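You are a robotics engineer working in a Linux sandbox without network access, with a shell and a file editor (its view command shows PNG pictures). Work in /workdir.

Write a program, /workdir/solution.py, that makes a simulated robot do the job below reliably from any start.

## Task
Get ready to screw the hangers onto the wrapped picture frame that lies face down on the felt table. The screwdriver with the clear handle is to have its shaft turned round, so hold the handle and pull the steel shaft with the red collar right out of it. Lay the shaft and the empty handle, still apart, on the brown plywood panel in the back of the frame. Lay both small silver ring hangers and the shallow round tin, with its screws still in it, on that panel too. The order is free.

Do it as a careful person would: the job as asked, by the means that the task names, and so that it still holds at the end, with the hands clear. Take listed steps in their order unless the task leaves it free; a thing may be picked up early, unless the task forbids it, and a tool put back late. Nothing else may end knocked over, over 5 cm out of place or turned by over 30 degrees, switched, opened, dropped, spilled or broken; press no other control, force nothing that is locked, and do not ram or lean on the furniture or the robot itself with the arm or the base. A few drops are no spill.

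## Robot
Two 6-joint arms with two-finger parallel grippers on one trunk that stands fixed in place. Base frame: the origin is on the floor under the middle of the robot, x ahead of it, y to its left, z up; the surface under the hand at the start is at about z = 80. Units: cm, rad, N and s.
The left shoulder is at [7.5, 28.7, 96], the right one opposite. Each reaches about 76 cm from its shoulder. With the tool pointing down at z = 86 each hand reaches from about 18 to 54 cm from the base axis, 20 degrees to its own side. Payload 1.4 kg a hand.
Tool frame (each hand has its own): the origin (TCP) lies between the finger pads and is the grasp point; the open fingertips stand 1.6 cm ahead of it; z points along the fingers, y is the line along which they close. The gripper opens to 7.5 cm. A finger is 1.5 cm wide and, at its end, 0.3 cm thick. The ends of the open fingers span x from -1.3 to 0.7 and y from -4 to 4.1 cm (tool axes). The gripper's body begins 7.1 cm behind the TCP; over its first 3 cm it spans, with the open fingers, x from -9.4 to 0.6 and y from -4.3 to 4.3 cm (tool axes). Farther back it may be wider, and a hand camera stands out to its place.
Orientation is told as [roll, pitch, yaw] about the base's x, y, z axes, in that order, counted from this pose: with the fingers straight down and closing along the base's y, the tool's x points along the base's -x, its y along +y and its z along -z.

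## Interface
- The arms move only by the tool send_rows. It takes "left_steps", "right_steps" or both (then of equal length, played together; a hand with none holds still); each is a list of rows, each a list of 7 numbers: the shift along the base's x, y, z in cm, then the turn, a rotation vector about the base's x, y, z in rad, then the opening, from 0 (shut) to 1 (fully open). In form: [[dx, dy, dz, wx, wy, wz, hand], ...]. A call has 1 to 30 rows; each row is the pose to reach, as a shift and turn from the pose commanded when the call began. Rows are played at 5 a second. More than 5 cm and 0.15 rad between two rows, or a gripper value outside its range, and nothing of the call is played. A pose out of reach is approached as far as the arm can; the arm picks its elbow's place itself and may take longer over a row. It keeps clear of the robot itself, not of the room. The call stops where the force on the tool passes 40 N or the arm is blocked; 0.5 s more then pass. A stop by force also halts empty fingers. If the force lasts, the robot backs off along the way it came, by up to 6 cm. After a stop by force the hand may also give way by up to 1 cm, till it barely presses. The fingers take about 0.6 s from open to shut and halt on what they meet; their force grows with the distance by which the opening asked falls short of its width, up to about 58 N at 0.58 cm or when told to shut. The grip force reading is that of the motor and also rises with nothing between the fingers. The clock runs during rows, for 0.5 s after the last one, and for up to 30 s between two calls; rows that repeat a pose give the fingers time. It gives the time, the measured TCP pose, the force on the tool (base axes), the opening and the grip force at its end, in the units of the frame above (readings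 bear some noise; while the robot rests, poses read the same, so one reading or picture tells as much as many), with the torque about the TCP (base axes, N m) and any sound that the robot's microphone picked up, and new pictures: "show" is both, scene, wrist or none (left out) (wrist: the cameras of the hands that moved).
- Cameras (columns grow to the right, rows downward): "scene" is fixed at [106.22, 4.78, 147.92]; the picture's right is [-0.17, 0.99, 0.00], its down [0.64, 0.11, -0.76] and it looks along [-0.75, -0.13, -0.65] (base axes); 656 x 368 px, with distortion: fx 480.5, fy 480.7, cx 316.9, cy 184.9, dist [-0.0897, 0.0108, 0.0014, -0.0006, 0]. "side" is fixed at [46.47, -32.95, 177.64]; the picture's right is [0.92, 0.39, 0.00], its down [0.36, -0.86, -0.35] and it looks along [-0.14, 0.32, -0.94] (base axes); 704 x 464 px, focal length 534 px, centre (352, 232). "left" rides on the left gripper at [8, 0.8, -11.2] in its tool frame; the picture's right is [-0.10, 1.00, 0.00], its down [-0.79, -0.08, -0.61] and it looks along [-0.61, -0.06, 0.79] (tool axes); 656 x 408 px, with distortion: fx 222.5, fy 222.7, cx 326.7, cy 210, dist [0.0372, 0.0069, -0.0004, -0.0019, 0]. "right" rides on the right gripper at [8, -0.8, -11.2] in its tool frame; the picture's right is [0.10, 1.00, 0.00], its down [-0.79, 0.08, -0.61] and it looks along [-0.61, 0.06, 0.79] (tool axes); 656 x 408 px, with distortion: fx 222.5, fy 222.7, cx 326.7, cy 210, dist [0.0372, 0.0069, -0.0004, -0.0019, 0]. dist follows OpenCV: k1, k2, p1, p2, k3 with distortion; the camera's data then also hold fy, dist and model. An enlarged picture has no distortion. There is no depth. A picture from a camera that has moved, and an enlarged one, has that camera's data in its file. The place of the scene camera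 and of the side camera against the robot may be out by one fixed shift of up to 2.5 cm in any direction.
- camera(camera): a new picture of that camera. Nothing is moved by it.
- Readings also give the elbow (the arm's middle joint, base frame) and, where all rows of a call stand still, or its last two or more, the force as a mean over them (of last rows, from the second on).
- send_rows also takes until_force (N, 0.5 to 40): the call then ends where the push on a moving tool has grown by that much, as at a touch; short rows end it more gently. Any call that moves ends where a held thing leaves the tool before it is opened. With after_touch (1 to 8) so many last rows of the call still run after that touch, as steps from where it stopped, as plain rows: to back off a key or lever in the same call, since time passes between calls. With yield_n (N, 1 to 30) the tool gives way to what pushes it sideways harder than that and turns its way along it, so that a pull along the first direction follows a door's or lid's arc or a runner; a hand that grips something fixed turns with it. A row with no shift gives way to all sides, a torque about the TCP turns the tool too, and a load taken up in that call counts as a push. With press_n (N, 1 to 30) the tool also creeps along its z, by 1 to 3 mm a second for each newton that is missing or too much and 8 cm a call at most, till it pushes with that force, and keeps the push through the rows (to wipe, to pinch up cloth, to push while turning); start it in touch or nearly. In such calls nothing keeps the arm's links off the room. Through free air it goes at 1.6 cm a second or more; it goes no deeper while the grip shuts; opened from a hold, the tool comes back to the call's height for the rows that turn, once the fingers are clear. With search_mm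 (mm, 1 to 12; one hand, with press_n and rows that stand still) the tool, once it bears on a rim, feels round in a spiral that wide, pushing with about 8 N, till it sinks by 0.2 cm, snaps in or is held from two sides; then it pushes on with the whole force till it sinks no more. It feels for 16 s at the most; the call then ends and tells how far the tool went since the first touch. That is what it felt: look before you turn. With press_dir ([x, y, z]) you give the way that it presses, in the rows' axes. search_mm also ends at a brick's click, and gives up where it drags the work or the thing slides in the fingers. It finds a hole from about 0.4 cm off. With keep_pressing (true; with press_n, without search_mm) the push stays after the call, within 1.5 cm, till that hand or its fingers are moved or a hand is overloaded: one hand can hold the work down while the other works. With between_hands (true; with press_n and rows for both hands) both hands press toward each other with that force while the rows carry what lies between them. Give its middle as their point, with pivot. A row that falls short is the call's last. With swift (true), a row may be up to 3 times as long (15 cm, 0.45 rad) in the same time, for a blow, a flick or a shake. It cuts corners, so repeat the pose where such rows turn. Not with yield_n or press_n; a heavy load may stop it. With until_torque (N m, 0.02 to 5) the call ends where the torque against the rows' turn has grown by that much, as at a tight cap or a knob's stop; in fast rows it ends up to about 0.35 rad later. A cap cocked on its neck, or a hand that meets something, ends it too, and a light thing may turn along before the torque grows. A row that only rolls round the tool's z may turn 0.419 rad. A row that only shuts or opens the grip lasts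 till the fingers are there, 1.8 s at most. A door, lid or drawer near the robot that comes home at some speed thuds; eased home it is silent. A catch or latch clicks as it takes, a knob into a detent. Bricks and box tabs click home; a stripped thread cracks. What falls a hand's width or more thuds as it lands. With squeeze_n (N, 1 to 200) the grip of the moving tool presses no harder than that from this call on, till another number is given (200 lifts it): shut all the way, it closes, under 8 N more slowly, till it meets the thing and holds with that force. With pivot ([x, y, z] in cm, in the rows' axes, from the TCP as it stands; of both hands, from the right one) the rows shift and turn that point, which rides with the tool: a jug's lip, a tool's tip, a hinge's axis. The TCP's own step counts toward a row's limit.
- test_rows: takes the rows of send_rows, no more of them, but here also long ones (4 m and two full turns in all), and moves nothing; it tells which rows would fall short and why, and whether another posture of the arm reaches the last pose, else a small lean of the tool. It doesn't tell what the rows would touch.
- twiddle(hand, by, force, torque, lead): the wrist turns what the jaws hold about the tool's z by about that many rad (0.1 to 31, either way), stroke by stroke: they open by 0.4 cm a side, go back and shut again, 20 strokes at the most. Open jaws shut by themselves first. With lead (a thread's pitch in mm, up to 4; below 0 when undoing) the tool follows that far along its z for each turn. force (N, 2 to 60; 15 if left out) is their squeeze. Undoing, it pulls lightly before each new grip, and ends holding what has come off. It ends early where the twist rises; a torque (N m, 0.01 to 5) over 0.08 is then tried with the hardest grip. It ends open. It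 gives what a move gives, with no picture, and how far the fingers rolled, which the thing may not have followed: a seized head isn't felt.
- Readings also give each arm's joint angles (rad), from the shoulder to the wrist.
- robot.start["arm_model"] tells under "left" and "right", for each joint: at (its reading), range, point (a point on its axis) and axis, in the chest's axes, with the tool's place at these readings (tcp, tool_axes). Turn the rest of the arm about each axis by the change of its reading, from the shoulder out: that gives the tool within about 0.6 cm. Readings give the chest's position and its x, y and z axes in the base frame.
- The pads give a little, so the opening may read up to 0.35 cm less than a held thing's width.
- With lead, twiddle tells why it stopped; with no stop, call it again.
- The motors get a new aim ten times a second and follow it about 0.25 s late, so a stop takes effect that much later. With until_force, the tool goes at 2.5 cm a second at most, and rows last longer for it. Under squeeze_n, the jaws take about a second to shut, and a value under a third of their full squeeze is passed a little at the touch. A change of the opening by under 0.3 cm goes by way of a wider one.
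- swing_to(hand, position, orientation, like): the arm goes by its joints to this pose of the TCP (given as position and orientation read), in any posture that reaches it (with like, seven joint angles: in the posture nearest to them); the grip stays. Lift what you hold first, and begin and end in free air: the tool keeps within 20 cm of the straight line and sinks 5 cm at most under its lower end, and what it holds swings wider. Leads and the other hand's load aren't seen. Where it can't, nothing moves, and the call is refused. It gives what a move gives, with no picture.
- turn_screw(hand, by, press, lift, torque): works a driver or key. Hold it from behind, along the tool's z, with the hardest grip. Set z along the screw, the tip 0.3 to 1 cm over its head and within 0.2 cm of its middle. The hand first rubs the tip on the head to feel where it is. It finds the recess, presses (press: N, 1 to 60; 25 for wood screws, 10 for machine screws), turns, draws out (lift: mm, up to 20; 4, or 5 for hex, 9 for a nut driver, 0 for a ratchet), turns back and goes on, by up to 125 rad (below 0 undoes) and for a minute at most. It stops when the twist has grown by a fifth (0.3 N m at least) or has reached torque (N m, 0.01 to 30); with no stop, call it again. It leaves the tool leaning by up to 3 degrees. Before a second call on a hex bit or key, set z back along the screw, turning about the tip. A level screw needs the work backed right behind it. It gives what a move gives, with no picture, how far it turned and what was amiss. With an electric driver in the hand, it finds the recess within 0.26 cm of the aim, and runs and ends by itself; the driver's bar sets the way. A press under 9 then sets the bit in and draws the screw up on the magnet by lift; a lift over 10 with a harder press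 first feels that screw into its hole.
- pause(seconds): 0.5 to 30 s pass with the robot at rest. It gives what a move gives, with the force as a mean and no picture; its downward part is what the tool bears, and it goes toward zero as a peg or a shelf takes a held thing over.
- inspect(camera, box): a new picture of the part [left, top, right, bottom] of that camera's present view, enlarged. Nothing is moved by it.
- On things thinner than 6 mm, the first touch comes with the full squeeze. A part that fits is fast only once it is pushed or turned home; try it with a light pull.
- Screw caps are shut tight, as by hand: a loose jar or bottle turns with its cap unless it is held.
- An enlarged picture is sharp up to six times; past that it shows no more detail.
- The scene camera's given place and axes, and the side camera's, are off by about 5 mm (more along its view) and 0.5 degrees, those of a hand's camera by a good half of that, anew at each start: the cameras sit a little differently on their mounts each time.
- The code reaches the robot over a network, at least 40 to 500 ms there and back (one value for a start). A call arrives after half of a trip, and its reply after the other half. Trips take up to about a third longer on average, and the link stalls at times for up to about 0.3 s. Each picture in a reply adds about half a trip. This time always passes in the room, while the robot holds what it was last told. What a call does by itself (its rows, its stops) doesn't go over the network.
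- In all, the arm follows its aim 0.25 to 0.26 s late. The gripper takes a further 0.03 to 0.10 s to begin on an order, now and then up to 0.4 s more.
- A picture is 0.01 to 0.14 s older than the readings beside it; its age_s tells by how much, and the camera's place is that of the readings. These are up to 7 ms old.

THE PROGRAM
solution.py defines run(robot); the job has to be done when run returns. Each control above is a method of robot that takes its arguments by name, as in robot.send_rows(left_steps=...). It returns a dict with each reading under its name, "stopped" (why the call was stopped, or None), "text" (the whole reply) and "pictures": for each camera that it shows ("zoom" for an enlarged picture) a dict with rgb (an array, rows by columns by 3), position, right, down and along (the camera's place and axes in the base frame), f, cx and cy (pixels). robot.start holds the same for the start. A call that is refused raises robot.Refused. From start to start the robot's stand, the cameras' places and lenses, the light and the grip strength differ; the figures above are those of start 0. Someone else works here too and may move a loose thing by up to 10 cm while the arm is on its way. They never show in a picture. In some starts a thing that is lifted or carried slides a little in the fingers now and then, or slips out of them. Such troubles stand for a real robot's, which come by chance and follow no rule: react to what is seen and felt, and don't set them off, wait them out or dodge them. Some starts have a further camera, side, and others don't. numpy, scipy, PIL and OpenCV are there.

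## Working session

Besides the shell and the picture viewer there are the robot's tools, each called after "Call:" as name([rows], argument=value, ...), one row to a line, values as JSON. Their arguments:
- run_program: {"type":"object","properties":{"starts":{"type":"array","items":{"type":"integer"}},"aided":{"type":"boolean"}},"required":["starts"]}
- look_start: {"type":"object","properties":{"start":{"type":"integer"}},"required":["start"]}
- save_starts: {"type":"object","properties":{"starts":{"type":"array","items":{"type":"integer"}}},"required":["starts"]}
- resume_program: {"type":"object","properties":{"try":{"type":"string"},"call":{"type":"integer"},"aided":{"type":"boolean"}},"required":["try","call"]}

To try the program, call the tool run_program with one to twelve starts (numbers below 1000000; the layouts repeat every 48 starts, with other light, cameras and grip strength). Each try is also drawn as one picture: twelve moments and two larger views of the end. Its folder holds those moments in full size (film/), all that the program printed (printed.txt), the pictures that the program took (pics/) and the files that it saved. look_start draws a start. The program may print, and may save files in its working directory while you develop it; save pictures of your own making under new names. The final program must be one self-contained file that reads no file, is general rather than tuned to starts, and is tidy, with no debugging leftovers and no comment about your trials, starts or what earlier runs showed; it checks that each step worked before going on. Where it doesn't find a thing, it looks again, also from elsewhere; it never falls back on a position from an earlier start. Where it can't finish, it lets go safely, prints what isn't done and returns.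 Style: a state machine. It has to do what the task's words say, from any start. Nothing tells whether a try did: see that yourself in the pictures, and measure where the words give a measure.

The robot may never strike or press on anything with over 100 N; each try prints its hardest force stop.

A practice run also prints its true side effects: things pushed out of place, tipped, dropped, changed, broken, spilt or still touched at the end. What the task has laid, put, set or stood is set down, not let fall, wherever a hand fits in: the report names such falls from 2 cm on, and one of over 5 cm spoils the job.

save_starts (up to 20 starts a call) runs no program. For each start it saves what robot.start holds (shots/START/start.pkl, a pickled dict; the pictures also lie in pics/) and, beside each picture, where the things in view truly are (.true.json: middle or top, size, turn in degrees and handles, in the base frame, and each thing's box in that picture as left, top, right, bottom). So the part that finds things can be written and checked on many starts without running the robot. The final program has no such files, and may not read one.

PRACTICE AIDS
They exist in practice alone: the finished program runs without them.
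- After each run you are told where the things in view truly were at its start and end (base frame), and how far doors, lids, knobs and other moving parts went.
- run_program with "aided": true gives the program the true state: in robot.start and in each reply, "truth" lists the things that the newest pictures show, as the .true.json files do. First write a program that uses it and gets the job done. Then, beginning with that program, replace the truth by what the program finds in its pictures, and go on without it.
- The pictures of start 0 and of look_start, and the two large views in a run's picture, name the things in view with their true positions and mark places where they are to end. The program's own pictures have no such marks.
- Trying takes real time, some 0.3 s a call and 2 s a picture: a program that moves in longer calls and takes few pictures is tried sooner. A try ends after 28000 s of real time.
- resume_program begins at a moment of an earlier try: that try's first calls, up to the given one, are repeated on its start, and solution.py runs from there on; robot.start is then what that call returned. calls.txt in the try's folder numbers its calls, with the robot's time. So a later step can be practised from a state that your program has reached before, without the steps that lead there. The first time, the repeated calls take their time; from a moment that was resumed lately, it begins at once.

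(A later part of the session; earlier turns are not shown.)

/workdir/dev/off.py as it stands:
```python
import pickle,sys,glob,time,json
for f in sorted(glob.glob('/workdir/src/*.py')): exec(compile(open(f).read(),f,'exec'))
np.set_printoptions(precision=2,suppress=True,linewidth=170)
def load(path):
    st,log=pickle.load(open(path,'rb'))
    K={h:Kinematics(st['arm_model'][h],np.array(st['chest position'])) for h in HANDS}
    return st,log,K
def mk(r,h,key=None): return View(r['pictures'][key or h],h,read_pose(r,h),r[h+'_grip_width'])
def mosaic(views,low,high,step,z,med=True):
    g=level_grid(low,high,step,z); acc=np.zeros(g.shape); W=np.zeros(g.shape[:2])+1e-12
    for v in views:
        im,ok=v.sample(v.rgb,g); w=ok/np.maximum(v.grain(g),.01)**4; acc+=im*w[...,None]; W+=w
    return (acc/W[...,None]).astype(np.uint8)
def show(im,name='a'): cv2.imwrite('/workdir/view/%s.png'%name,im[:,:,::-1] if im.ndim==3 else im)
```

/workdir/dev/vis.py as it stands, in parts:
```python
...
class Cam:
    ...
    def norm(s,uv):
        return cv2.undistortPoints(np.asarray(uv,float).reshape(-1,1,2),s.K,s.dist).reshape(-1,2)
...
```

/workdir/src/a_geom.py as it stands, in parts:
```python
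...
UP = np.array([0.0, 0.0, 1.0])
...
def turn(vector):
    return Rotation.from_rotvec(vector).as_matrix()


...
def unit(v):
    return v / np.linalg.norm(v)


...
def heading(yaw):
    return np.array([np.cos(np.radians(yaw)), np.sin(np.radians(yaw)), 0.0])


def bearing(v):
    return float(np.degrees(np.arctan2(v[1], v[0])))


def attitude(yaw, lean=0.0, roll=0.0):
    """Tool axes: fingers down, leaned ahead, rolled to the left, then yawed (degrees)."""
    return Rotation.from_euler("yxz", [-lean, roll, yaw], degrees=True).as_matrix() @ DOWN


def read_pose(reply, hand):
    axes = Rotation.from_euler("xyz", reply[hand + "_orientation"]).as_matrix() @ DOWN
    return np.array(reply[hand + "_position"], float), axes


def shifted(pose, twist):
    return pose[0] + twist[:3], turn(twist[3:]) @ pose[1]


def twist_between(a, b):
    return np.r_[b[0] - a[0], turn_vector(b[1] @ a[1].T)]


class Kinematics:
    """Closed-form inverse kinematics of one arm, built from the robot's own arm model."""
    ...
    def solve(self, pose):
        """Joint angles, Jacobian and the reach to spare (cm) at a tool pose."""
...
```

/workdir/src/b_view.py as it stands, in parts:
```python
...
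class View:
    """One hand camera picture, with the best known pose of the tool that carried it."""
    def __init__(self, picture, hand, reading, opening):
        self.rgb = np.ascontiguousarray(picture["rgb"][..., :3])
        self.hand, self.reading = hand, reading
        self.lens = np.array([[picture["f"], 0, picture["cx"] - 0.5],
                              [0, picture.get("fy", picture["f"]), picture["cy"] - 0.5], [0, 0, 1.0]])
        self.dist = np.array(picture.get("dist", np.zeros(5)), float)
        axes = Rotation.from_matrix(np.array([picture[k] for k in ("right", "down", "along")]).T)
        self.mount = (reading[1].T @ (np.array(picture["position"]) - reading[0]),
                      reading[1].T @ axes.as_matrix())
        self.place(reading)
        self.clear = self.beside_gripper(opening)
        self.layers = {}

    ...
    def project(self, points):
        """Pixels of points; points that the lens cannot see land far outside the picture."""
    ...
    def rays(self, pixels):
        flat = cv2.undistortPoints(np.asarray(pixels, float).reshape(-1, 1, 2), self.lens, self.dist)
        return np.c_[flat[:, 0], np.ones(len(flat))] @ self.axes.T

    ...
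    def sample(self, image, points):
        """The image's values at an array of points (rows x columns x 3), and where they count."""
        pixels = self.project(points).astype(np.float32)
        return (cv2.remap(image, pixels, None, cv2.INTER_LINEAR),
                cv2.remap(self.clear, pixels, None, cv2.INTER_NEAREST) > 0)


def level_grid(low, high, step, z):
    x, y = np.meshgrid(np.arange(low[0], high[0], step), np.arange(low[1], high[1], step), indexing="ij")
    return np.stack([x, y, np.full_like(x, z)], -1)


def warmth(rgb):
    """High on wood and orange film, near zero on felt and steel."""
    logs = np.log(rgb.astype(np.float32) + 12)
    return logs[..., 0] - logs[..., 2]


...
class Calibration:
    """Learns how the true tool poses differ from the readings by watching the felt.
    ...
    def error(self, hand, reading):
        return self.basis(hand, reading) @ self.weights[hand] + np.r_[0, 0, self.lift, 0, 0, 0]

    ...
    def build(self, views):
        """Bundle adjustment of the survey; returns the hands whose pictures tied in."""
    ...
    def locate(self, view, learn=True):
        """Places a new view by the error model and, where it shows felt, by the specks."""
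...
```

```bash
cd /workdir; cat > src/c_shapes.py <<'E'

# ---------------------------------------------------------------- shapes and finding them

SHINE, RED = 0, 1                   # picture layers: steel and clear plastic; the collar
PANEL = np.array([17.0, 12.0])      # half sizes of the plywood panel and of the whole frame
FRAME = np.array([24.9, 20.2])
PANEL_RISE, FRAME_RISE = 2.1, 2.6   # their heights over the felt
TIN_RADIUS, TIN_HEIGHT = 4.1, 1.4
HANDLE_RADIUS, COLLAR_RADIUS = 1.17, 0.78
BUTT, MOUTH, BLADE, INNER_BLADE = -9.9, -1.12, 7.15, -7.6    # along the driver, from the collar


def layers(view):
    if view.layers is None:
        logs = np.log(cv2.GaussianBlur(view.rgb.astype(np.float32), (0, 0), 0.6) + 10)
        view.layers = np.dstack([logs[..., 2], logs[..., 0] - logs[..., 1]])
    return view.layers


def flat_edge(points, outward, weight, contrast, reach=9.0):
    """Outline points of a flat part that is brighter than its ground."""
    points = np.asarray(points, float)
    rest = np.tile([0, 0, weight / len(points), contrast, SHINE, reach], (len(points), 1))
    return np.c_[points, np.broadcast_to(outward, points.shape), rest]


def arc_edge(centre, radius, start, end, count, weight, contrast, hole=False):
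    spokes = np.array([heading(a) for a in start + (np.arange(count) + 0.5) * (end - start) / count])
    return flat_edge(centre + radius * spokes, -spokes if hole else spokes, weight, contrast,
                     radius if hole else 9.0)


def rod_edges(a, b, radius, count, weight, contrast, layer=SHINE):
    """Both flanks of a round rod from a to b."""
    a, b = np.array(a, float), np.array(b, float)
    points = a + (np.arange(count)[:, None] + 0.5) / count * (b - a)
    return np.array([[*p, *unit(b - a), side, radius, weight / count / 2, contrast, layer, 9.0]
                     for p in points for side in (-1, 1)])


class Shape:
    """A thing's outline as 3-D edge samples, to be laid over pictures."""

    def __init__(self, *edges):
        self.table = np.vstack(edges).astype(np.float32)

    def moved(self, axes, shift):
        table = self.table.copy()
        table[:, :3], table[:, 3:6] = table[:, :3] @ axes.T + shift, table[:, 3:6] @ axes.T
        return Shape(table)

    def score(self, views, places, axes, slack):
        """For each pose, how well the outline meets edges in the views: 1 fully, 0 not at all."""
        side, radius, weight, contrast, layer, reach = self.table[:, 6:].T
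        weight = weight / weight.sum()
        turned = axes.transpose(0, 2, 1)
        points = places[:, None] + self.table[:, :3] @ turned
        ways = self.table[:, 3:6] @ turned
        total, seen, sharpest = (np.zeros(len(places)) for _ in range(3))
        for view in views:
            flank = np.cross(ways, points - view.eye)
            flank *= (side / (np.linalg.norm(flank, axis=-1) + 1e-9))[..., None]
            outward = np.where(side[:, None] == 0, ways, flank)
            grain = np.abs(view.grain(places)) + 1e-3
            step = np.minimum(np.maximum(slack, 1.3 * grain[:, None]), reach)
            inside = np.where(side == 0, -step, np.maximum(radius - step, 0))
            a, free_a = view.sample(layers(view), points + outward * inside[..., None])
            b, free_b = view.sample(layers(view), points + outward * (radius + step)[..., None])
            rise = np.where(layer == SHINE, a[..., SHINE] - b[..., SHINE], a[..., RED] - b[..., RED])
            free = (free_a & free_b) * weight
            trust = 1 / (grain**2 + 0.1**2)
            total += trust * np.sum(free * np.tanh(rise / contrast), axis=1)
            seen += trust * free.sum(axis=1)
            sharpest = np.maximum(sharpest, trust * (free.sum(axis=1) > 0.1))
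        return total / np.maximum(seen, 0.7 * sharpest + 1e-9)


def hanger_shape():
    hole, along = np.array([-0.45, 0, 0.1]), np.linspace(0.05, 0.9, 4)
    edges = [arc_edge(hole, 0.68, 60, 300, 12, 3, 0.2), arc_edge(hole, 0.2, 0, 360, 6, 1, 0.2, hole=True)]
    for s in (-1, 1):
        edges.append(flat_edge([(x, 0.56 * s, 0.1) for x in along], [0, s, 0], 1, 0.2))
        edges.append(rod_edges((1.2, 0.6 * s, 0.4), (1.55, 0.68 * s, 0.9), 0.11, 2, 0.5, 0.3))
        edges.append(rod_edges((1.55, 0.68 * s, 0.9), (1.93, 0, 1.33), 0.11, 2, 0.6, 0.3))
    return Shape(*edges)


def driver_shapes():
    def rod(a, b, *rest):
        return rod_edges((a, 0, 0), (b, 0, 0), *rest)

    ends = flat_edge([(x, y, 0) for x in (-1.12, 1.12) for y in (-0.3, 0.3)],
                     [(x, 0, 0) for x in (-1, 1) for _ in range(2)], 1, 0.3)
    ends[:, 10] = RED
    collar = [rod(-1.0, 1.0, COLLAR_RADIUS, 4, 2, 0.3, RED), ends, rod(1.6, 6.2, 0.29, 8, 2, 0.25)]
    grip = [rod(-9.2, -4.3, HANDLE_RADIUS, 12, 2, 0.12), rod(-2.1, -1.3, HANDLE_RADIUS, 2, 0.4, 0.12),
            flat_edge([(BUTT - 0.1, y, 0) for y in (-0.4, 0, 0.4)], [-1, 0, 0], 0.4, 0.12)]
    return Shape(*collar, *grip), Shape(*collar, rod(-6.6, -1.8, 0.29, 8, 2, 0.25)), Shape(*grip), Shape(*collar)


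def panel_shape():
    along = np.linspace(-0.92, 0.92, 14)
    edges = []
    for s in (-1, 1):
        edges.append(flat_edge([(PANEL[0] * t, PANEL[1] * s, 0.2) for t in along], [0, s, 0], 1, 0.3))
        edges.append(flat_edge([(PANEL[0] * s, PANEL[1] * t, 0.2) for t in along], [s, 0, 0], 1, 0.3))
    return Shape(*edges)


def refine(shape, views, pose, freedoms, steps, slack=0.0):
    """Pattern search from a pose along the given twists; returns the best pose and its score."""
    count = len(freedoms)
    taps = np.linspace(-2, 2, 5) if count <= 3 else np.linspace(-1, 1, 3)
    moves = np.stack(np.meshgrid(*[taps] * count), -1).reshape(-1, count)
    moves = moves[np.argsort(np.abs(moves).sum(axis=1))] @ np.array(freedoms, float)
    for step in steps:
        places, axes = pose[0] + step * moves[:, :3], turn(step * moves[:, 3:]) @ pose[1]
        scores = shape.score(views, places, axes, max(slack, step))
        best = int(np.argmax(scores))
        pose = places[best], axes[best]
    return pose, float(scores[best])


def search(shape, views, seeds, yaws, size, steps, keep=6, slack=0.0):
    """The best level poses of a shape, grown from seed places and yaws, best first."""
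    places = np.repeat(seeds, len(yaws), axis=0)
    axes = np.tile(turn(np.radians(yaws)[:, None] * UP), (len(seeds), 1, 1))
    scores = np.concatenate([shape.score(views, places[i:i + 4000], axes[i:i + 4000], max(slack, steps[0]))
                             for i in range(0, len(places), 4000)])
    freedoms = [[1, 0, 0, 0, 0, 0], [0, 1, 0, 0, 0, 0]] + ([[0, 0, 0, 0, 0, 1 / size]] if size else [])
    found = []
    for _ in range(keep):
        best = int(np.argmax(scores))
        if scores[best] < 0.05:
            break
        found.append(refine(shape, views, (places[best], axes[best]), freedoms, steps, slack))
        alike = axes[:, :, 0] @ axes[best, :, 0] > 0.5
        scores[alike & (np.linalg.norm(places - places[best], axis=1) < 1.5)] = -1
    return sorted(found, key=lambda entry: -entry[1])


def blobs(views, grid, layer, count):
    """Places on a grid where small patches stand out from their surroundings in a layer."""
    total, trust = np.zeros(grid.shape[:2]), np.full(grid.shape[:2], 1e-9)
    step = grid[1, 0, 0] - grid[0, 0, 0]
    for view in views:
        image, seen = view.sample(layers(view), grid)
        image, seen = image[..., layer], seen.astype(np.float32)
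        near, far = (cv2.GaussianBlur(image * seen, (0, 0), s / step)
                     / (cv2.GaussianBlur(seen, (0, 0), s / step) + 1e-6) for s in (0.35, 1.2))
        weight = seen / (view.grain(grid) ** 2 + 0.1**2) ** 2
        total, trust = total + weight * (near - far), trust + weight
    mean = (total / trust).astype(np.float32)
    tops = (mean >= cv2.dilate(mean, np.ones((7, 7), np.uint8))) & (mean > 0.02)
    return grid[tops][np.argsort(-mean[tops])[:count]]


HANGER = hanger_shape()
DRIVER, SHAFT, HANDLE, COLLAR = driver_shapes()
TIN = Shape(arc_edge(TIN_HEIGHT * UP, TIN_RADIUS + 0.03, 0, 360, 36, 1, 0.25))
PLYWOOD = panel_shape()


def find_fingertips(view, opening):
    """Midpoint of the fingertips' near corners in the tool frame, seen against wood; or None."""
    smooth = cv2.GaussianBlur(view.rgb, (0, 0), 1.0)
    warm = warmth(smooth)
    corners = []
    for s in (-1, 1):
        guess = view.project(view.pose[0] + view.pose[1] @ np.array([0.5, s * (opening / 2 + 0.15), 1.6]))
        reach = int(0.085 * view.lens[0, 0])
        left, top = np.maximum(guess.astype(int) - reach, 0)
        patch = warm[top:top + 3 * reach, left:left + 2 * reach]
        if patch.size == 0:
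            return None
        finger, wood = np.percentile(patch[-reach // 2:], 10), np.percentile(patch[:reach], 20)
        _, labels, stats, _ = cv2.connectedComponentsWithStats((patch < (finger + wood) / 2).astype(np.uint8))
        if wood - finger < 0.2 or len(stats) < 2:
            return None
        rows, columns = np.nonzero(labels == 1 + np.argmax(stats[1:, cv2.CC_STAT_AREA]))
        end = rows <= rows.min() + 0.005 * view.lens[0, 0]
        corners.append((left + columns[end].mean(), top + rows.min()))
    a, b = view.rays(corners) @ view.pose[1]
    (near, far), *_ = np.linalg.lstsq(np.c_[-a, b], np.array([0, opening + TIP_THICKNESS, 0]), rcond=None)
    tip = view.mount[0] + (near * a + far * b) / 2
    return tip if np.linalg.norm(tip - TIP) < 1.3 else None

E
sed -i 's/self.layers = {}/self.layers = None/' src/b_view.py
sed -i 's/^TABLE = 80.0 .*/&\nTIP = np.array([0.5, 0.0, 1.6])    # between the fingertips'"'"' corners on the camera'"'"'s side, tool frame\nTIP_THICKNESS = 0.3/' src/a_geom.py
cat > dev/t4.py <<'E'
exec(open('dev/off.py').read())
def desc(f): return ' | '.join('%.2f (%.2f %.2f %.0f)'%(s,p[0][0],p[0][1],bearing(p[1][:,0])) for p,s in f)
for n in (1,2,6,7):
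    st,log,K=load(f'runs/004_start{n}/log.pkl'); V,C=pickle.load(open(f'dev/cal{n}.pkl','rb'))
    for v in V: v.layers=None
    for i,h in((5,'left'),(14,'right')):
        r=log[i-1][1]; v=View(log[i][1]['pictures']['zoom'],h,read_pose(r,h),7.5); print(h,find_fingertips(v,r[h+'_grip_width']),(C.weights[h]*C.PRIOR)[12:15])
    S=V[:-2]; R=[v for v in S if v.hand=='right']
    t=time.time(); f=search(PLYWOOD,S,level_grid((30,-10),(66,40),1.5,82.1).reshape(-1,3),np.arange(-40,41,5.),15,(0.8,0.4,0.2,0.1),3,0.35); print('panel',desc(f),'%.1f'%(time.time()-t))
    g=level_grid((25,-45),(75,2),0.15,80)
    t=time.time(); sd=blobs(R,g,SHINE,60); f=search(HANGER,R,sd,np.arange(0,360,15.),1.2,(0.25,0.12,0.06),10); print('hanger',desc(f),'%.1f'%(time.time()-t))
    t=time.time(); f=search(TIN,R,level_grid((25,-45),(75,2),0.5,80).reshape(-1,3),np.zeros(1),0,(0.3,0.15,0.07),3); print('tin',desc(f),'%.1f'%(time.time()-t))
    t=time.time(); sd=blobs(R,g+[0,0,1.15],RED,8); f=search(DRIVER,R,sd,np.arange(0,360,5.),5,(0.3,0.15,0.07),4); print('driver',desc(f),'%.1f'%(time.time()-t))
    p=f[0][0]; print('  per view',[('%.2f'%HANDLE.score([v],p[0][None],p[1][None],0.07)[0]) for v in V])
E
python3 dev/t4.py
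```

```text
left None [ 0.76  0.2  -0.19]
right None [-0.    0.06  0.09]
panel 0.60 (50.40 21.70 -1) | 0.60 (50.40 21.70 -1) | 0.60 (50.40 21.70 -1) 3.6
hanger 0.53 (45.21 -8.85 -177) | 0.49 (67.63 -31.08 -169) | 0.48 (71.70 -30.11 -159) | 0.47 (69.06 -44.88 -25) | 0.47 (36.09 -2.51 -165) | 0.44 (69.58 -39.24 15) | 0.44 (63.16 -39.96 141) | 0.42 (65.53 -37.59 75) | 0.41 (63.04 -40.46 -150) | 0.33 (51.70 -20.34 120) 0.7
tin 0.89 (48.23 -23.08 0) | 0.50 (69.70 -34.45 0) | 0.37 (67.00 -35.00 0) 1.1
driver 0.96 (58.44 -6.82 89) | 0.64 (58.07 -7.12 -83) | 0.41 (68.13 -30.82 96) | 0.40 (58.30 -6.30 -167) 0.5
  per view ['0.00', '0.98', '0.83', '0.79', '0.77', '0.79', '0.81', '0.97', '0.97', '0.89', '0.98', '0.93', '0.91', '0.86', '0.00', '0.76', '0.89']
left [0.64 0.09 1.47] [ 0.24 -0.14 -0.08]
right None [ 0.13 -0.09 -0.15]
panel 0.54 (50.50 17.70 -0) | 0.44 (52.40 9.60 0) | 0.41 (58.50 9.40 0) 3.2
hanger 0.92 (44.58 -13.11 0) | 0.55 (51.77 -11.01 -171) | 0.50 (44.59 -13.11 180) | 0.46 (73.35 -1.95 9) | 0.45 (52.76 -26.15 105) | 0.44 (67.62 -34.48 -120) | 0.44 (75.26 -36.24 -93) | 0.44 (63.34 -43.53 -129) | 0.43 (58.99 -7.57 87) | 0.42 (63.52 -43.71 18) 0.5
tin 0.89 (48.23 -27.15 0) | 0.47 (70.00 -37.73 0) | 0.36 (67.28 -38.72 0) 0.7
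driver 0.95 (58.00 -10.80 91) | 0.68 (57.63 -10.73 -82) | 0.41 (57.85 -10.20 -166) | 0.40 (58.00 -10.20 10) 0.3
  per view ['0.00', '0.97', '0.99', '0.83', '0.54', '0.85', '0.86', '0.79', '0.98', '0.96', '0.96', '0.98', '0.00', '0.45', '0.00', '0.19', '0.82']
left [ 1.09 -0.15  1.38] [-0.36 -0.04  0.02]
right [0.19 0.03 1.66] [ 0.51 -0.02 -0.2 ]
panel 0.56 (43.80 17.50 -0) | 0.56 (43.80 17.50 -0) | 0.55 (46.50 17.50 -0) 2.7
hanger 0.53 (38.91 -13.11 -177) | 0.52 (45.96 -11.16 178) | 0.51 (74.82 -38.98 42) | 0.50 (73.59 -41.72 -9) | 0.48 (72.81 -43.86 -33) | 0.47 (73.65 -41.79 177) | 0.47 (72.94 -43.86 150) | 0.45 (70.60 -39.03 165) | 0.43 (63.65 -42.92 21) | 0.40 (57.01 -43.86 15) 0.6
tin 0.98 (42.15 -27.22 0) | 0.41 (63.72 -38.00 0) | 0.40 (74.00 -44.15 0) 0.7
driver 0.95 (52.08 -11.02 91) | 0.67 (51.77 -10.88 -83) | 0.39 (52.08 -10.42 -167) | 0.37 (52.08 -11.10 -28) 0.4
  per view ['0.00', '1.00', '0.71', '0.84', '0.83', '0.83', '0.85', '0.63', '0.96', '0.97', '0.92', '0.15', '0.20', '0.95', '0.00', '0.22', '0.84']
left [0.84 0.17 1.5 ] [ 0.05 -0.14 -0.1 ]
right [0.48 0.12 1.24] [ 0.24 -0.08  0.28]
panel 0.57 (50.50 22.60 -0) | 0.57 (50.50 22.60 -0) | 0.50 (58.30 14.40 -0) 3.2
hanger 0.53 (71.78 -28.74 150) | 0.53 (51.54 -6.12 -180) | 0.51 (67.71 -29.28 24) | 0.51 (71.78 -28.68 -165) | 0.50 (62.95 -38.55 -135) | 0.49 (69.15 -43.59 -15) | 0.47 (58.81 0.25 -93) | 0.46 (69.52 -37.80 15) | 0.45 (65.32 -36.15 9) | 0.41 (64.15 -17.31 -18) 0.6
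tin 0.95 (47.85 -22.22 0) | 0.50 (69.50 -33.00 0) | 0.35 (70.35 -36.15 0) 0.7
driver 0.96 (57.62 -5.92 92) | 0.60 (57.32 -5.92 -82) | 0.47 (68.05 -29.62 98) | 0.41 (57.63 -5.18 -165) 0.4
  per view ['0.00', '0.00', '0.54', '0.86', '1.00', '0.83', '0.82', '0.99', '0.99', '0.95', '0.99', '0.98', '0.79', '0.98', '0.00', '0.78', '0.88']
```

```bash
cd /workdir; cat > dev/t5.py <<'E'
exec(open('dev/off.py').read())
st,log,K=load(f'runs/004_start7/log.pkl'); V,C=pickle.load(open(f'dev/cal7.pkl','rb'))
low=(22,-2); m=mosaic(V[:-2],low,(80,48),0.1,82.1).copy()
for sx,sy in((17,12),(24.9,20.2)):
    for a in np.arange(-1,1,0.05):
        for p in((50.5+a*sx,22.6+sy),(50.5+a*sx,22.6-sy),(50.5+sx,22.6+a*sy),(50.5-sx,22.6+a*sy)): cv2.circle(m,(int((p[1]-low[1])*10),int((p[0]-low[0])*10)),1,(0,255,0),-1)
W=[]
for n,i,h in((1,5,'left'),(1,14,'right'),(2,14,'right')):
    st,log,K=load(f'runs/004_start{n}/log.pkl')
    r=log[i-1][1]; v=View(log[i][1]['pictures']['zoom'],h,read_pose(r,h),7.5)
    w=np.dstack([np.clip(warmth(cv2.GaussianBlur(v.rgb,(0,0),1))*200,0,255).astype(np.uint8)]*3)
    for s in(-1,1): cv2.circle(w,tuple(v.project(v.pose[0] + v.pose[1] @ np.array([0.5, s * (7.5 / 2 + 0.15), 1.6])).astype(int)),4,(255,0,0),-1)
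    W.append(cv2.resize(w,(310,193)))
W=np.vstack(W+[np.zeros((1,310,3),np.uint8)]); show(np.hstack([m,W]))
E
python3 dev/t5.py
```

```text
(no output)
```

View /workdir/view/a.png

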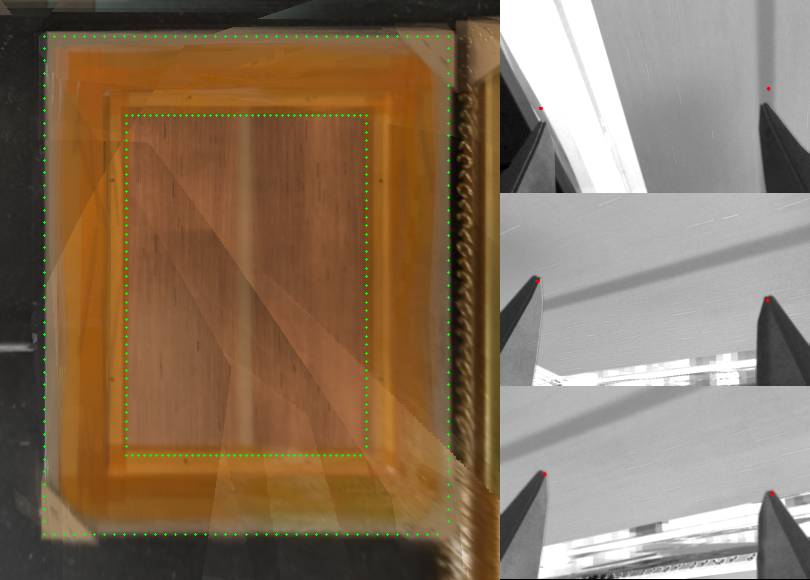

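```bash
cd /workdir; cat > dev/t6.py <<'E'
exec(open('dev/off.py').read())
W=[]
for n,i,h in((1,14,'right'),(2,14,'right'),(6,14,'right'),(7,5,'left'),(2,5,'left')):
    st,log,K=load(f'runs/004_start{n}/log.pkl')
    r=log[i-1][1]; v=View(log[i][1]['pictures']['zoom'],h,read_pose(r,h),7.5); print(v.lens[0,0],v.rgb.shape)
    w=np.dstack([np.clip(warmth(cv2.GaussianBlur(v.rgb,(0,0),1))*200,0,255).astype(np.uint8)]*3); o=[]
    for s in(-1,1):
        g=v.project(v.pose[0] + v.pose[1] @ np.array([0.5, s * (7.5 / 2 + 0.15), 1.6]))
        for im in (v.rgb,w): o.append(cv2.resize(cv2.getRectSubPix(im,(110,110),tuple(g+[0,20])),(200,200)))
    W.append(np.vstack(o))
show(np.hstack(W))
E
python3 dev/t6.py
```

```text
917.0 (412, 656, 3)
917.0 (412, 656, 3)
917.0 (412, 656, 3)
917.0 (412, 656, 3)
917.0 (412, 656, 3)
```

View /workdir/view/a.png

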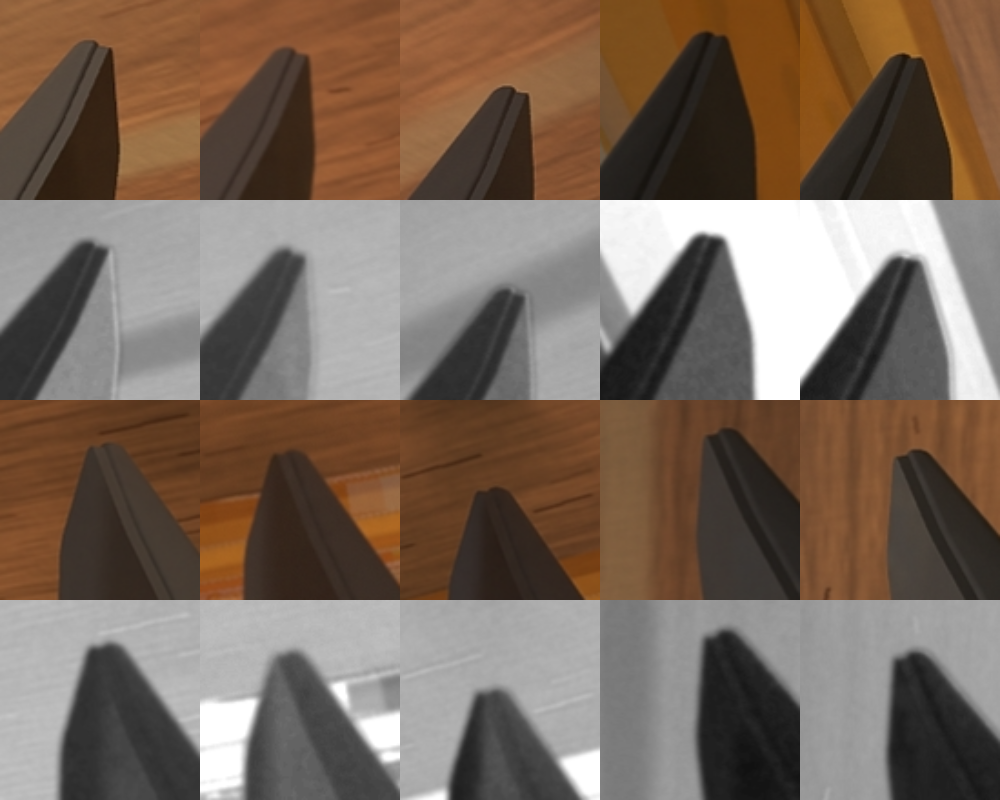

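```bash
cd /workdir; python3 - <<'E'
s=open('src/c_shapes.py').read()
a=s.index('def blobs'); b=s.index('HANGER = hanger_shape()')
s=s[:a]+'''def blobs(views, grid, layer, count):
    """Places on a grid, and close around them, where small patches stand out in a layer."""
    total, trust = np.zeros(grid.shape[:2]), np.full(grid.shape[:2], 1e-9)
    step = grid[1, 0, 0] - grid[0, 0, 0]
    disc = cv2.getStructuringElement(cv2.MORPH_ELLIPSE, (int(1.2 / step) * 2 + 1,) * 2)
    for view in views:
        image, seen = view.sample(layers(view), grid)
        image = np.where(seen, cv2.blur(image[..., layer], (2, 2)), np.float32(9))
        weight = seen / (view.grain(grid) ** 2 + 0.1**2) ** 2
        total += weight * np.minimum(cv2.morphologyEx(image, cv2.MORPH_TOPHAT, disc), 0.7)
        trust += weight
    mean = cv2.GaussianBlur((total / trust).astype(np.float32), (0, 0), 0.45 / step)
    tops = (mean >= cv2.dilate(mean, disc)) & (mean > 0.05)
    around = level_grid((-0.5, -0.5), (0.51, 0.51), 0.25, 0.0).reshape(-1, 3)
    return (grid[tops][np.argsort(-mean[tops])[:count], None] + around).reshape(-1, 3)


'''+s[b:]
a=s.index('def find_fingertips')
s=s[:a]+'''def find_fingertips(view, opening):
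    """The point TIP as the camera really sees it, from the fingers against wood; or None."""
    smooth = cv2.GaussianBlur(view.rgb, (0, 0), 1.0)
    woody = warmth(smooth) + np.log(smooth[..., 0] + 12.0)
    reach = int(0.07 * view.lens[0, 0])
    corners = []
    for s in (-1, 1):
        guess = view.project(view.pose[0] + view.pose[1] @ (TIP + [0, s * (opening + TIP_THICKNESS) / 2, 0]))
        left, top = np.maximum(guess.astype(int) - reach, 0)
        patch = woody[top:top + int(2.5 * reach), left:left + 2 * reach]
        finger, wood = np.percentile(patch, [4, 55])
        _, labels, stats, _ = cv2.connectedComponentsWithStats((patch < (finger + wood) / 2).astype(np.uint8))
        if wood - finger < 0.35:
            return None
        rows, columns = np.nonzero(labels == 1 + np.argmax(stats[1:, cv2.CC_STAT_AREA]))
        end = rows <= rows.min() + 0.005 * view.lens[0, 0]
        corners.append((left + columns[end].mean(), top + rows.min()))
    a, b = view.rays(corners) @ view.pose[1]
    near, far = np.linalg.lstsq(np.c_[-a, b], np.array([0, opening + TIP_THICKNESS, 0]), rcond=None)[0]
    return view.mount[0] + (near * a + far * b) / 2

'''
open('src/c_shapes.py','w').write(s)
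s=open('src/a_geom.py').read()
s=s.replace('[0.5, 0.0, 1.6]','[0.7, 0.0, 1.6]').replace('TIP_THICKNESS = 0.3','TIP_THICKNESS = 0.4')
open('src/a_geom.py','w').write(s)
E
sed -i 's/SHINE,60/SHINE,25/; s/RED,8/RED,4/; /per view/d' dev/t4.py; python3 dev/t4.py | cut -c1-170
```

```text
left [ 1.53 -0.43  0.2 ] [ 0.76  0.2  -0.19]
right [ 0.71 -0.04  1.59] [-0.    0.06  0.09]
panel 0.60 (50.40 21.70 -1) | 0.60 (50.40 21.70 -1) | 0.60 (50.40 21.70 -1) 3.4
hanger 0.99 (44.93 -8.89 0) | 0.98 (51.98 -7.03 -3) | 0.53 (45.24 -8.83 -177) | 0.53 (52.17 -7.03 180) | 0.51 (72.12 -30.21 150) | 0.49 (67.67 -31.04 -171) | 0.49 (72.13 
tin 0.89 (48.23 -23.08 0) | 0.50 (69.70 -34.45 0) | 0.37 (67.00 -35.00 0) 0.8
driver 0.96 (58.44 -6.77 89) | 0.64 (58.03 -7.09 -83) | 0.40 (58.45 -6.20 13) | 0.40 (58.52 -6.20 -165) 1.3
left [0.56 0.1  1.64] [ 0.24 -0.14 -0.08]
right [ 0.5 -0.1  1.8] [ 0.13 -0.09 -0.15]
panel 0.54 (50.50 17.70 -0) | 0.44 (52.40 9.60 0) | 0.41 (58.50 9.40 0) 3.1
hanger 0.93 (44.57 -13.09 0) | 0.92 (51.56 -11.07 0) | 0.55 (51.75 -11.01 -171) | 0.50 (44.59 -13.09 180) | 0.49 (52.75 -26.05 -66) | 0.45 (52.81 -26.23 105) | 0.44 (67.4
tin 0.89 (48.23 -27.15 0) | 0.47 (70.00 -37.73 0) | 0.36 (67.28 -38.72 0) 0.7
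driver 0.95 (57.95 -10.85 92) | 0.68 (57.67 -10.77 -83) | 0.41 (57.85 -10.25 -167) | 0.40 (57.95 -10.18 11) 1.2
left [ 1.01 -0.14  1.55] [-0.36 -0.04  0.02]
right [0.11 0.04 1.82] [ 0.51 -0.02 -0.2 ]
panel 0.56 (43.80 17.50 -0) | 0.56 (43.80 17.50 -0) | 0.55 (46.50 17.50 -0) 3.1
hanger 0.99 (45.71 -11.22 0) | 0.97 (38.66 -13.15 0) | 0.53 (38.91 -13.09 -177) | 0.52 (45.96 -11.16 178) | 0.51 (74.83 -38.96 42) | 0.47 (67.30 -2.46 3) | 0.47 (59.03 -4
tin 0.98 (42.15 -27.22 0) | 0.41 (63.72 -38.00 0) | 0.40 (74.00 -44.15 0) 0.6
driver 0.95 (52.01 -11.05 91) | 0.68 (51.75 -10.90 -83) | 0.39 (52.08 -10.40 -164) | 0.36 (52.00 -10.40 13) 1.0
left [0.74 0.18 1.7 ] [ 0.05 -0.14 -0.1 ]
right [0.39 0.14 1.4 ] [ 0.24 -0.08  0.28]
panel 0.57 (50.50 22.60 -0) | 0.57 (50.50 22.60 -0) | 0.50 (58.30 14.40 -0) 3.2
hanger 0.99 (44.24 -8.08 0) | 0.97 (51.26 -6.12 0) | 0.58 (71.24 -29.24 78) | 0.53 (44.55 -8.02 -177) | 0.53 (51.57 -6.12 -180) | 0.53 (71.86 -28.86 -15) | 0.52 (71.87 -2
tin 0.95 (47.85 -22.22 0) | 0.50 (69.50 -33.00 0) | 0.35 (70.35 -36.15 0) 0.7
driver 0.96 (57.63 -5.90 92) | 0.59 (57.28 -5.90 -82) | 0.50 (68.62 -29.97 -132) | 0.46 (67.94 -29.62 99) 1.1
```

```bash
cd /workdir; python3 - <<'E'
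s=open('src/c_shapes.py').read()
s=s.replace('''SHINE, RED = 0, 1                   # picture layers: steel and clear plastic; the collar''','''SHINE, RED, PALE, WOOD = range(4)   # picture layers for steel, the collar, the panel, the frame''')
s=s.replace('''        logs = np.log(cv2.GaussianBlur(view.rgb.astype(np.float32), (0, 0), 0.6) + 10)
        view.layers = np.dstack([logs[..., 2], logs[..., 0] - logs[..., 1]])''','''        r, g, b = cv2.split(np.log(cv2.GaussianBlur(view.rgb.astype(np.float32), (0, 0), 0.6) + 10))
        view.layers = np.dstack([b, r - g, b - g, r])''')
s=s.replace('def flat_edge(points, outward, weight, contrast, reach=9.0):','def flat_edge(points, outward, weight, contrast, layer=SHINE, reach=9.0):').replace('contrast, SHINE, reach]','contrast, layer, reach]')
s=s.replace('''                     radius if hole else 9.0)''','''                     reach=radius if hole else 9.0)''')
s=s.replace('''            rise = np.where(layer == SHINE, a[..., SHINE] - b[..., SHINE], a[..., RED] - b[..., RED])''','''            rise = (a - b)[:, np.arange(len(layer)), layer.astype(int)]''')
s=s.replace('''for _ in range(2)], 1, 0.3)
    ends[:, 10] = RED
''','''for _ in range(2)], 1, 0.3, RED)
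''')
a=s.index('    for s in (-1, 1):\n        edges.append(flat_edge([(PANEL[0] * t'); b=s.index('def refine')
s=s[:a]+'''    for (x, y), z, weight, layer in ((PANEL, 0.2, 2, PALE), (FRAME, 0.3, 1, WOOD)):
        for s in (-1, 1):
            edges.append(flat_edge([(x * t, y * s, z) for t in along], [0, s, 0], weight, 0.3, layer))
            edges.append(flat_edge([(x * s, y * t, z) for t in along], [s, 0, 0], weight, 0.3, layer))
    return Shape(*edges)


'''+s[b:]
s=s.replace('np.linspace(-0.92, 0.92, 14)','np.linspace(-0.9, 0.9, 10)')
open('src/c_shapes.py','w').write(s)
E
python3 dev/t4.py | grep panel; python3 -c "
import pickle
s,l=pickle.load(open('runs/003_start0/log.pkl','rb')); print(l[2][1].keys(), l[2][1]['text'])"
cat > src/d_arm.py <<'E'

# ---------------------------------------------------------------- the arms

FULL_OPENING = 7.5
FRICTION = np.array([3, 9, 7, 6, 7, 6]) * 1e-3    # rad by which each joint trails its command


def blend(a, b, share):
    return shifted(a, share * twist_between(a, b))


class Arm:
    """One arm. Its poses are those of the point TIP, in the frame of the felt's map."""

    def __init__(self, robot, hand, kinematics, calibration):
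        self.robot, self.hand, self.kinematics, self.calibration = robot, hand, kinematics, calibration
        self.tip = TIP
        self.bias = np.zeros(6)
        self.lag = np.zeros(6)
        self.opening = FULL_OPENING
        self.note(robot.start)

    def note(self, reply):
        self.reading, self.width = read_pose(reply, self.hand), reply[self.hand + "_grip_width"]

    def pose(self):
        p, axes = shifted(self.reading, self.calibration.error(self.hand, self.reading) + self.bias)
        return p + axes @ self.tip, axes

    def reading_for(self, pose):
        tool = reading = pose[0] - pose[1] @ self.tip, pose[1]
        for _ in range(3):
            reading = shifted(tool, -self.calibration.error(self.hand, reading) - self.bias)
        return reading

    def reaches(self, pose, spare=1.0):
        return self.kinematics.reaches(self.reading_for(pose), spare)

    def send(self, rows, **options):
        reply = self.robot.send_rows(**{self.hand + "_steps": rows}, **options)
        self.note(reply)
        return reply["stopped"] or ("out of reach" if "out of reach" in reply["text"] else None)

    def move(self, *waypoints, speed=3.0, **options):
        """Goes through the poses in straight lines; returns what stopped it, or None.

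        Each row leads the wanted pose by the joints' friction, in the way that they turn.
        """
        path, last = [], self.reading
        for goal in map(self.reading_for, waypoints):
            way = twist_between(last, goal)
            count = int(np.ceil(max(np.linalg.norm(way[:3]) / speed,
                                    np.linalg.norm(way[3:]) / min(0.11, 0.06 * speed), 0.1)))
            path += [blend(last, goal, (k + 1) / count) for k in range(count)]
            last = goal
        while path:
            angles, jacobian, _ = self.kinematics.solve(self.reading)
            origin, lag, rows = shifted(self.reading, jacobian @ self.lag), self.lag, []
            for pose in path[:29]:
                before, (angles, jacobian, _) = angles, self.kinematics.solve(pose)
                lag = np.clip(lag + 6 * (angles - before), np.minimum(lag, -FRICTION), np.maximum(lag, FRICTION))
                rows.append([*twist_between(origin, shifted(pose, jacobian @ lag)), self.opening / FULL_OPENING])
            path = path[29:]
            stop = self.send(np.array(rows + rows[-1:]).tolist(), **options)
            trail = angles + lag - self.kinematics.solve(self.reading)[0]
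            self.lag = np.zeros(6) if stop else np.clip(trail, -1.6 * FRICTION, 1.6 * FRICTION)
            if stop:
                return stop
        return None

    def settle(self, pose, within=0.12, tries=3):
        """Closes in on a nearby pose; returns the distance that is left."""
        for _ in range(tries):
            if np.linalg.norm(self.pose()[0] - pose[0]) < within or self.move(pose, speed=1.0):
                break
        return np.linalg.norm(self.pose()[0] - pose[0])

    def grip(self, opening, squeeze=200, steps=1):
        """Sets the fingers' opening (cm), in several steps where it is to be gentle."""
        start, self.opening = max(self.width, opening) if steps == 1 else self.width, opening
        widths = [*np.linspace(start, opening, steps + 1)[1:], opening, opening]
        self.send([[0.0] * 6 + [float(np.clip(w / FULL_OPENING, 0, 1))] for w in widths], squeeze_n=squeeze)
        return self.width

    def view_of(self, picture):
        return View(picture, self.hand, self.reading, self.width)

    def look(self, learn=True):
        """A new, placed picture from this hand; the felt in it also corrects the hand's pose."""
        view = self.view_of(self.robot.camera(camera=self.hand)["pictures"][self.hand])
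        if self.calibration.locate(view, learn):
            model = shifted(self.reading, self.calibration.error(self.hand, self.reading))
            self.bias = twist_between(model, view.pose)
        else:
            self.bias = np.zeros(6)
        return view

    def measure_fingertips(self):
        """With the open fingers over wood: finds where they sit against the camera."""
        view = self.view_of(self.robot.camera(camera=self.hand)["pictures"][self.hand])
        u, v = view.project(view.pose[0] + view.pose[1] @ TIP).astype(int).tolist()
        reply = self.robot.inspect(camera=self.hand, box=[u - 85, v - 45, u + 85, v + 60])
        seen = find_fingertips(self.view_of(reply["pictures"]["zoom"]), self.width)
        if seen is not None and np.linalg.norm(seen - self.tip) < 0.7:
            self.tip = seen

E
cat >> src/b_view.py <<'E'
    def fingertip(self, hand):
        """Where TIP lies against the camera, going by the camera's fitted seat."""
        return TIP - (self.weights[hand] * self.PRIOR)[12:15]

E
cat > dev/wrap.py <<'E'
import pickle as _pk, time as _time
class Rec:
    """dev only: records every call"""
    def __init__(s,robot): s._r=robot; s.start=robot.start; s.Refused=robot.Refused; s.log=[]; s.tag=''; s.out=open('trace.txt','w')
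    def __getattr__(s,n):
        def f(**k):
            r=getattr(s._r,n)(**k); d=dict(r); d['args']=k; d['call']=n; s.log.append((s.tag,d))
            if n=='send_rows':
                for h in HANDS:
                    if h+'_steps' in k: s.say('  #%d'%len(s.log),s.tag,h,'t',r['time'],'n',len(k[h+'_steps']),r[h+'_position'],'F',r[h+'_ft_force'],'w',r[h+'_grip_width'],r[h+'_grasp_force'],r['stopped'] or '',*[l for l in r['text'].split('\n') if 'reach' in l or 'sound' in l or 'heard' in l])
            return r
        return f
    def say(s,*a): print(*a,file=s.out,flush=True)
    def save(s): _pk.dump((s.start,s.log),open('log.pkl','wb'))
np.set_printoptions(precision=2,suppress=True,linewidth=170)
E
cat > dev/e3.py <<'E'
def run(robot):
    rb=Rec(robot)
    try: go(rb)
    finally: rb.save()
def go(rb):
    st=rb.start
    K={h:Kinematics(st['arm_model'][h],np.array(st['chest position'])) for h in HANDS}; C=Calibration(K)
    L,R=[Arm(rb,h,K[h],C) for h in HANDS]
    P=lambda p,o:(np.array(p,float),attitude(*o))
    V=[a.view_of(st['pictures'][a.hand]) for a in (L,R)]
    def shot(a,p,o): a.move(P(p,o)); V.append(a.look(False))
    shot(R,(33,-32,97),(-15,5,0))
    for p,o in [((42,4,92),(0,15,-40)),((42,-4,93),(-75,20,15)),((40,2,95),(-50,15,0)),((40,16,98),(0,5,0))]: shot(L,p,o)
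    L.move(P((22,30,102),(0,15,0)))
    for p,o in [((44,-28,95),(40,10,0)),((52,-18,93),(90,15,-15)),((46,-14,94),(0,10,0)),((38,-12,94),(-10,15,35)),((36,-12,98),(20,5,0)),((37,2,95),(50,15,0))]: shot(R,p,o)
    rb.say(C.build(V))
    for a in (L,R): a.tip=C.fingertip(a.hand); rb.say(a.tip)
    (pp,pa),s=search(PLYWOOD,V,level_grid((30,-10),(66,40),2,82.1).reshape(-1,3),np.arange(-40,41,8.),15,(1,0.5,0.25,0.12),2,0.35)[0]; rb.say('panel',pp,s)
    RV=[v for v in V if v.hand=='right']
    g=level_grid((25,-45),(75,2),0.15,81.15)
    d,s=search(DRIVER,RV,blobs(RV,g,RED,4),np.arange(0,360,5.),5,(0.3,0.15,0.07),2)[0]; rb.say('driver',d[0],s)
    R.move((pp+[-10,-7,7],attitude(50,25))); R.measure_fingertips(); rb.say('tip',R.tip)
    def grasp(d):
        yaw=bearing(d[1][:,0])
        for roll in range(0,-40,-3):
            p=d[0]+d[1][:,0]*-6.7; p[2]=80.1+1.3*abs(np.sin(np.radians(roll)))
            A=attitude(yaw,28,roll); p=p+np.cross(UP,d[1][:,0])*(81.17-p[2])*np.tan(np.radians(roll))
            if R.reaches((p,A),1.5): return (p,A),roll
    G,roll=grasp(d); rb.say('roll',roll)
    rb.tag='hover'; R.opening=4.2; R.move((G[0]+[0,0,9],G[1]),(G[0]+[0,0,4],G[1])); v=R.look()
    d,s=search(DRIVER,[v],d[0][None],np.array([bearing(d[1][:,0])]),5,(0.3,0.15,0.07,0.03),1)[0]; rb.say('driver',d[0],s); G,roll=grasp(d)
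    rb.say('left',R.settle((G[0]+[0,0,2.8],G[1]),0.15))
    rb.tag='down'; R.move(G,speed=0.7); rb.say('err',R.pose()[0]-G[0]); R.look(); rb.say('err',R.pose()[0]-G[0])
    rb.tag='grip'; R.grip(0); R.look(); H=R.pose(); rb.say('err',H[0]-G[0])
    inhand=(H[1].T@(d[0]-H[0]),H[1].T@d[1])
    rb.tag='lift'; R.move((H[0]+[0,0,4.2],H[1]),speed=1); R.look()
    # V pose
    A=attitude(8,28,45); T=pp+[-11,-5,3.2]
    rb.tag='carry'; R.move((np.r_[T[:2],H[0][2]+4.4],attitude(30,28,15)),(T,A),speed=2); vr=R.look(False)
    H=R.pose(); D=(H[0]+H[1]@inhand[0],H[1]@inhand[1])
    def lgrasp(D):
        ax=D[1][:,0]; y=bearing(ax); A=turn(np.cross(heading(y),ax))@attitude(y,15,-45); down=unit(A[:,2]-ax*(A[:,2]@ax))
        return D[0]+ax*2.6+down*1.3,A,down
    p,A,down=lgrasp(D); rb.tag='Lnear'
    L.move((pp+[-5,3,12],attitude(0,15))); L.measure_fingertips(); rb.say('tip',L.tip)
    L.opening=3.5; L.move((p-down*9,A)); v1=L.look(False); L.move((p-down*4.5,A)); v2=L.look(False)
    ax=D[1]; F=[np.r_[ax[:,i],0,0,0] for i in range(3)]+[np.r_[0,0,0,ax[:,i]/5] for i in (1,2)]
    for vs in ([v1],[v2],[v1,v2],[vr,v1,v2]):
        E,s=refine(DRIVER,vs,D,F,(0.4,0.4,0.3,0.2,0.2,0.1,0.1,0.05)); rb.say('inhand',s,E[0]-D[0],E[1][:,0],D[1][:,0])
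    p,A,down=lgrasp(E); L.settle((p-down*3,A)); rb.tag='Lin'; L.move((p,A),speed=0.8); rb.say(L.settle((p,A))); L.look(False); rb.camera(camera='scene')
    rb.tag='Lgrip'; L.grip(0); L.look(False); H=L.pose(); ax=E[1][:,0]
    rb.tag='pull'
    for k in range(8):
        L.send([[*(ax*0.5),0,0,0,0]]*2); R.note(rb.log[-1][1]); rb.say('     R',R.reading[0],rb.log[-1][1]['right_ft_force'],R.width)
    L.look(False); R.look(False)
    L.send([[*(ax*k),0,0,0,0] for k in range(1,6)]); L.look(False); R.look(False); rb.camera(camera='scene')
E
cat src/*.py dev/wrap.py dev/e3.py > solution.py
```

```text
panel 0.70 (51.80 21.70 -2) | 0.70 (51.80 21.70 -2) | 0.70 (51.80 21.70 -2) 6.8
panel 0.67 (50.40 17.70 0) | 0.67 (50.40 17.70 0) | 0.67 (50.40 17.70 0) 6.0
panel 0.64 (44.20 17.50 -1) | 0.64 (44.20 17.50 -1) | 0.64 (44.20 17.50 -1) 5.5
panel 0.70 (50.30 22.60 -0) | 0.70 (50.30 22.60 -0) | 0.70 (50.30 22.60 -0) 5.4
dict_keys(['stopped', 'text', 'taken', 'pictures']) taken
```

Call:
run_program(starts=[1])

```text
start 1: the program ran to its end; ended at 90 s after 71 calls; force stops 0; side effects: screwdriver is still touched; screwdriver shaft is still touched; picture: runs/005_start1/film.png
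truly, at the start (base frame, cm): screwdriver middle [57.9, -11.4, 81.2], turned 3.0 degrees; frame back top [50.0, 22.5, 82.1], turned -90.0 degrees; picture hanger middle [51.9, -6.0, 80.7], turned 0.0 degrees; picture hanger middle [44.9, -8.0, 80.7], turned 0.0 degrees; screw tin middle [48.0, -22.0, 80.7], turned -90.0 degrees; wrapped picture frame middle [50.0, 22.5, 81.3], turned -90.0 degrees; screwdriver shaft middle [57.8, -6.0, 81.1], turned 3.0 degrees; cardboard strip middle [54.9, -41.5, 80.1], turned -90.0 degrees; stapler handle middle [66.0, -30.9, 82.2], turned to -0.0 degrees (shut 0.0, open 8.0); stapler middle [65.3, -32.6, 80.5], turned 68.0 degrees
truly, at the end (base frame, cm): screwdriver middle [40.4, 16.3, 84.6], turned -76.0 degrees; frame back top [50.0, 22.5, 82.1], turned -90.0 degrees; picture hanger middle [51.9, -6.0, 80.7], turned 0.0 degrees; picture hanger middle [44.9, -8.0, 80.7], turned 0.0 degrees; screw tin middle [48.0, -22.0, 80.7], turned -90.0 degrees; screwdriver shaft middle [53.3, 18.2, 83.7], turned -81.0 degrees; wrapped picture frame middle [50.0, 22.5, 81.3], turned -90.0 degrees
truly, parts that move: stapler handle turns from 0 (shut) to 8 (open) degrees: -0 at the start, -0 to -0 on the way, -0 at the end; stapler base turns from 170 (shut) to 0 (open) degrees: 0.1 at the start, 0.1 to 0.1 on the way, 0.1 at the end
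```

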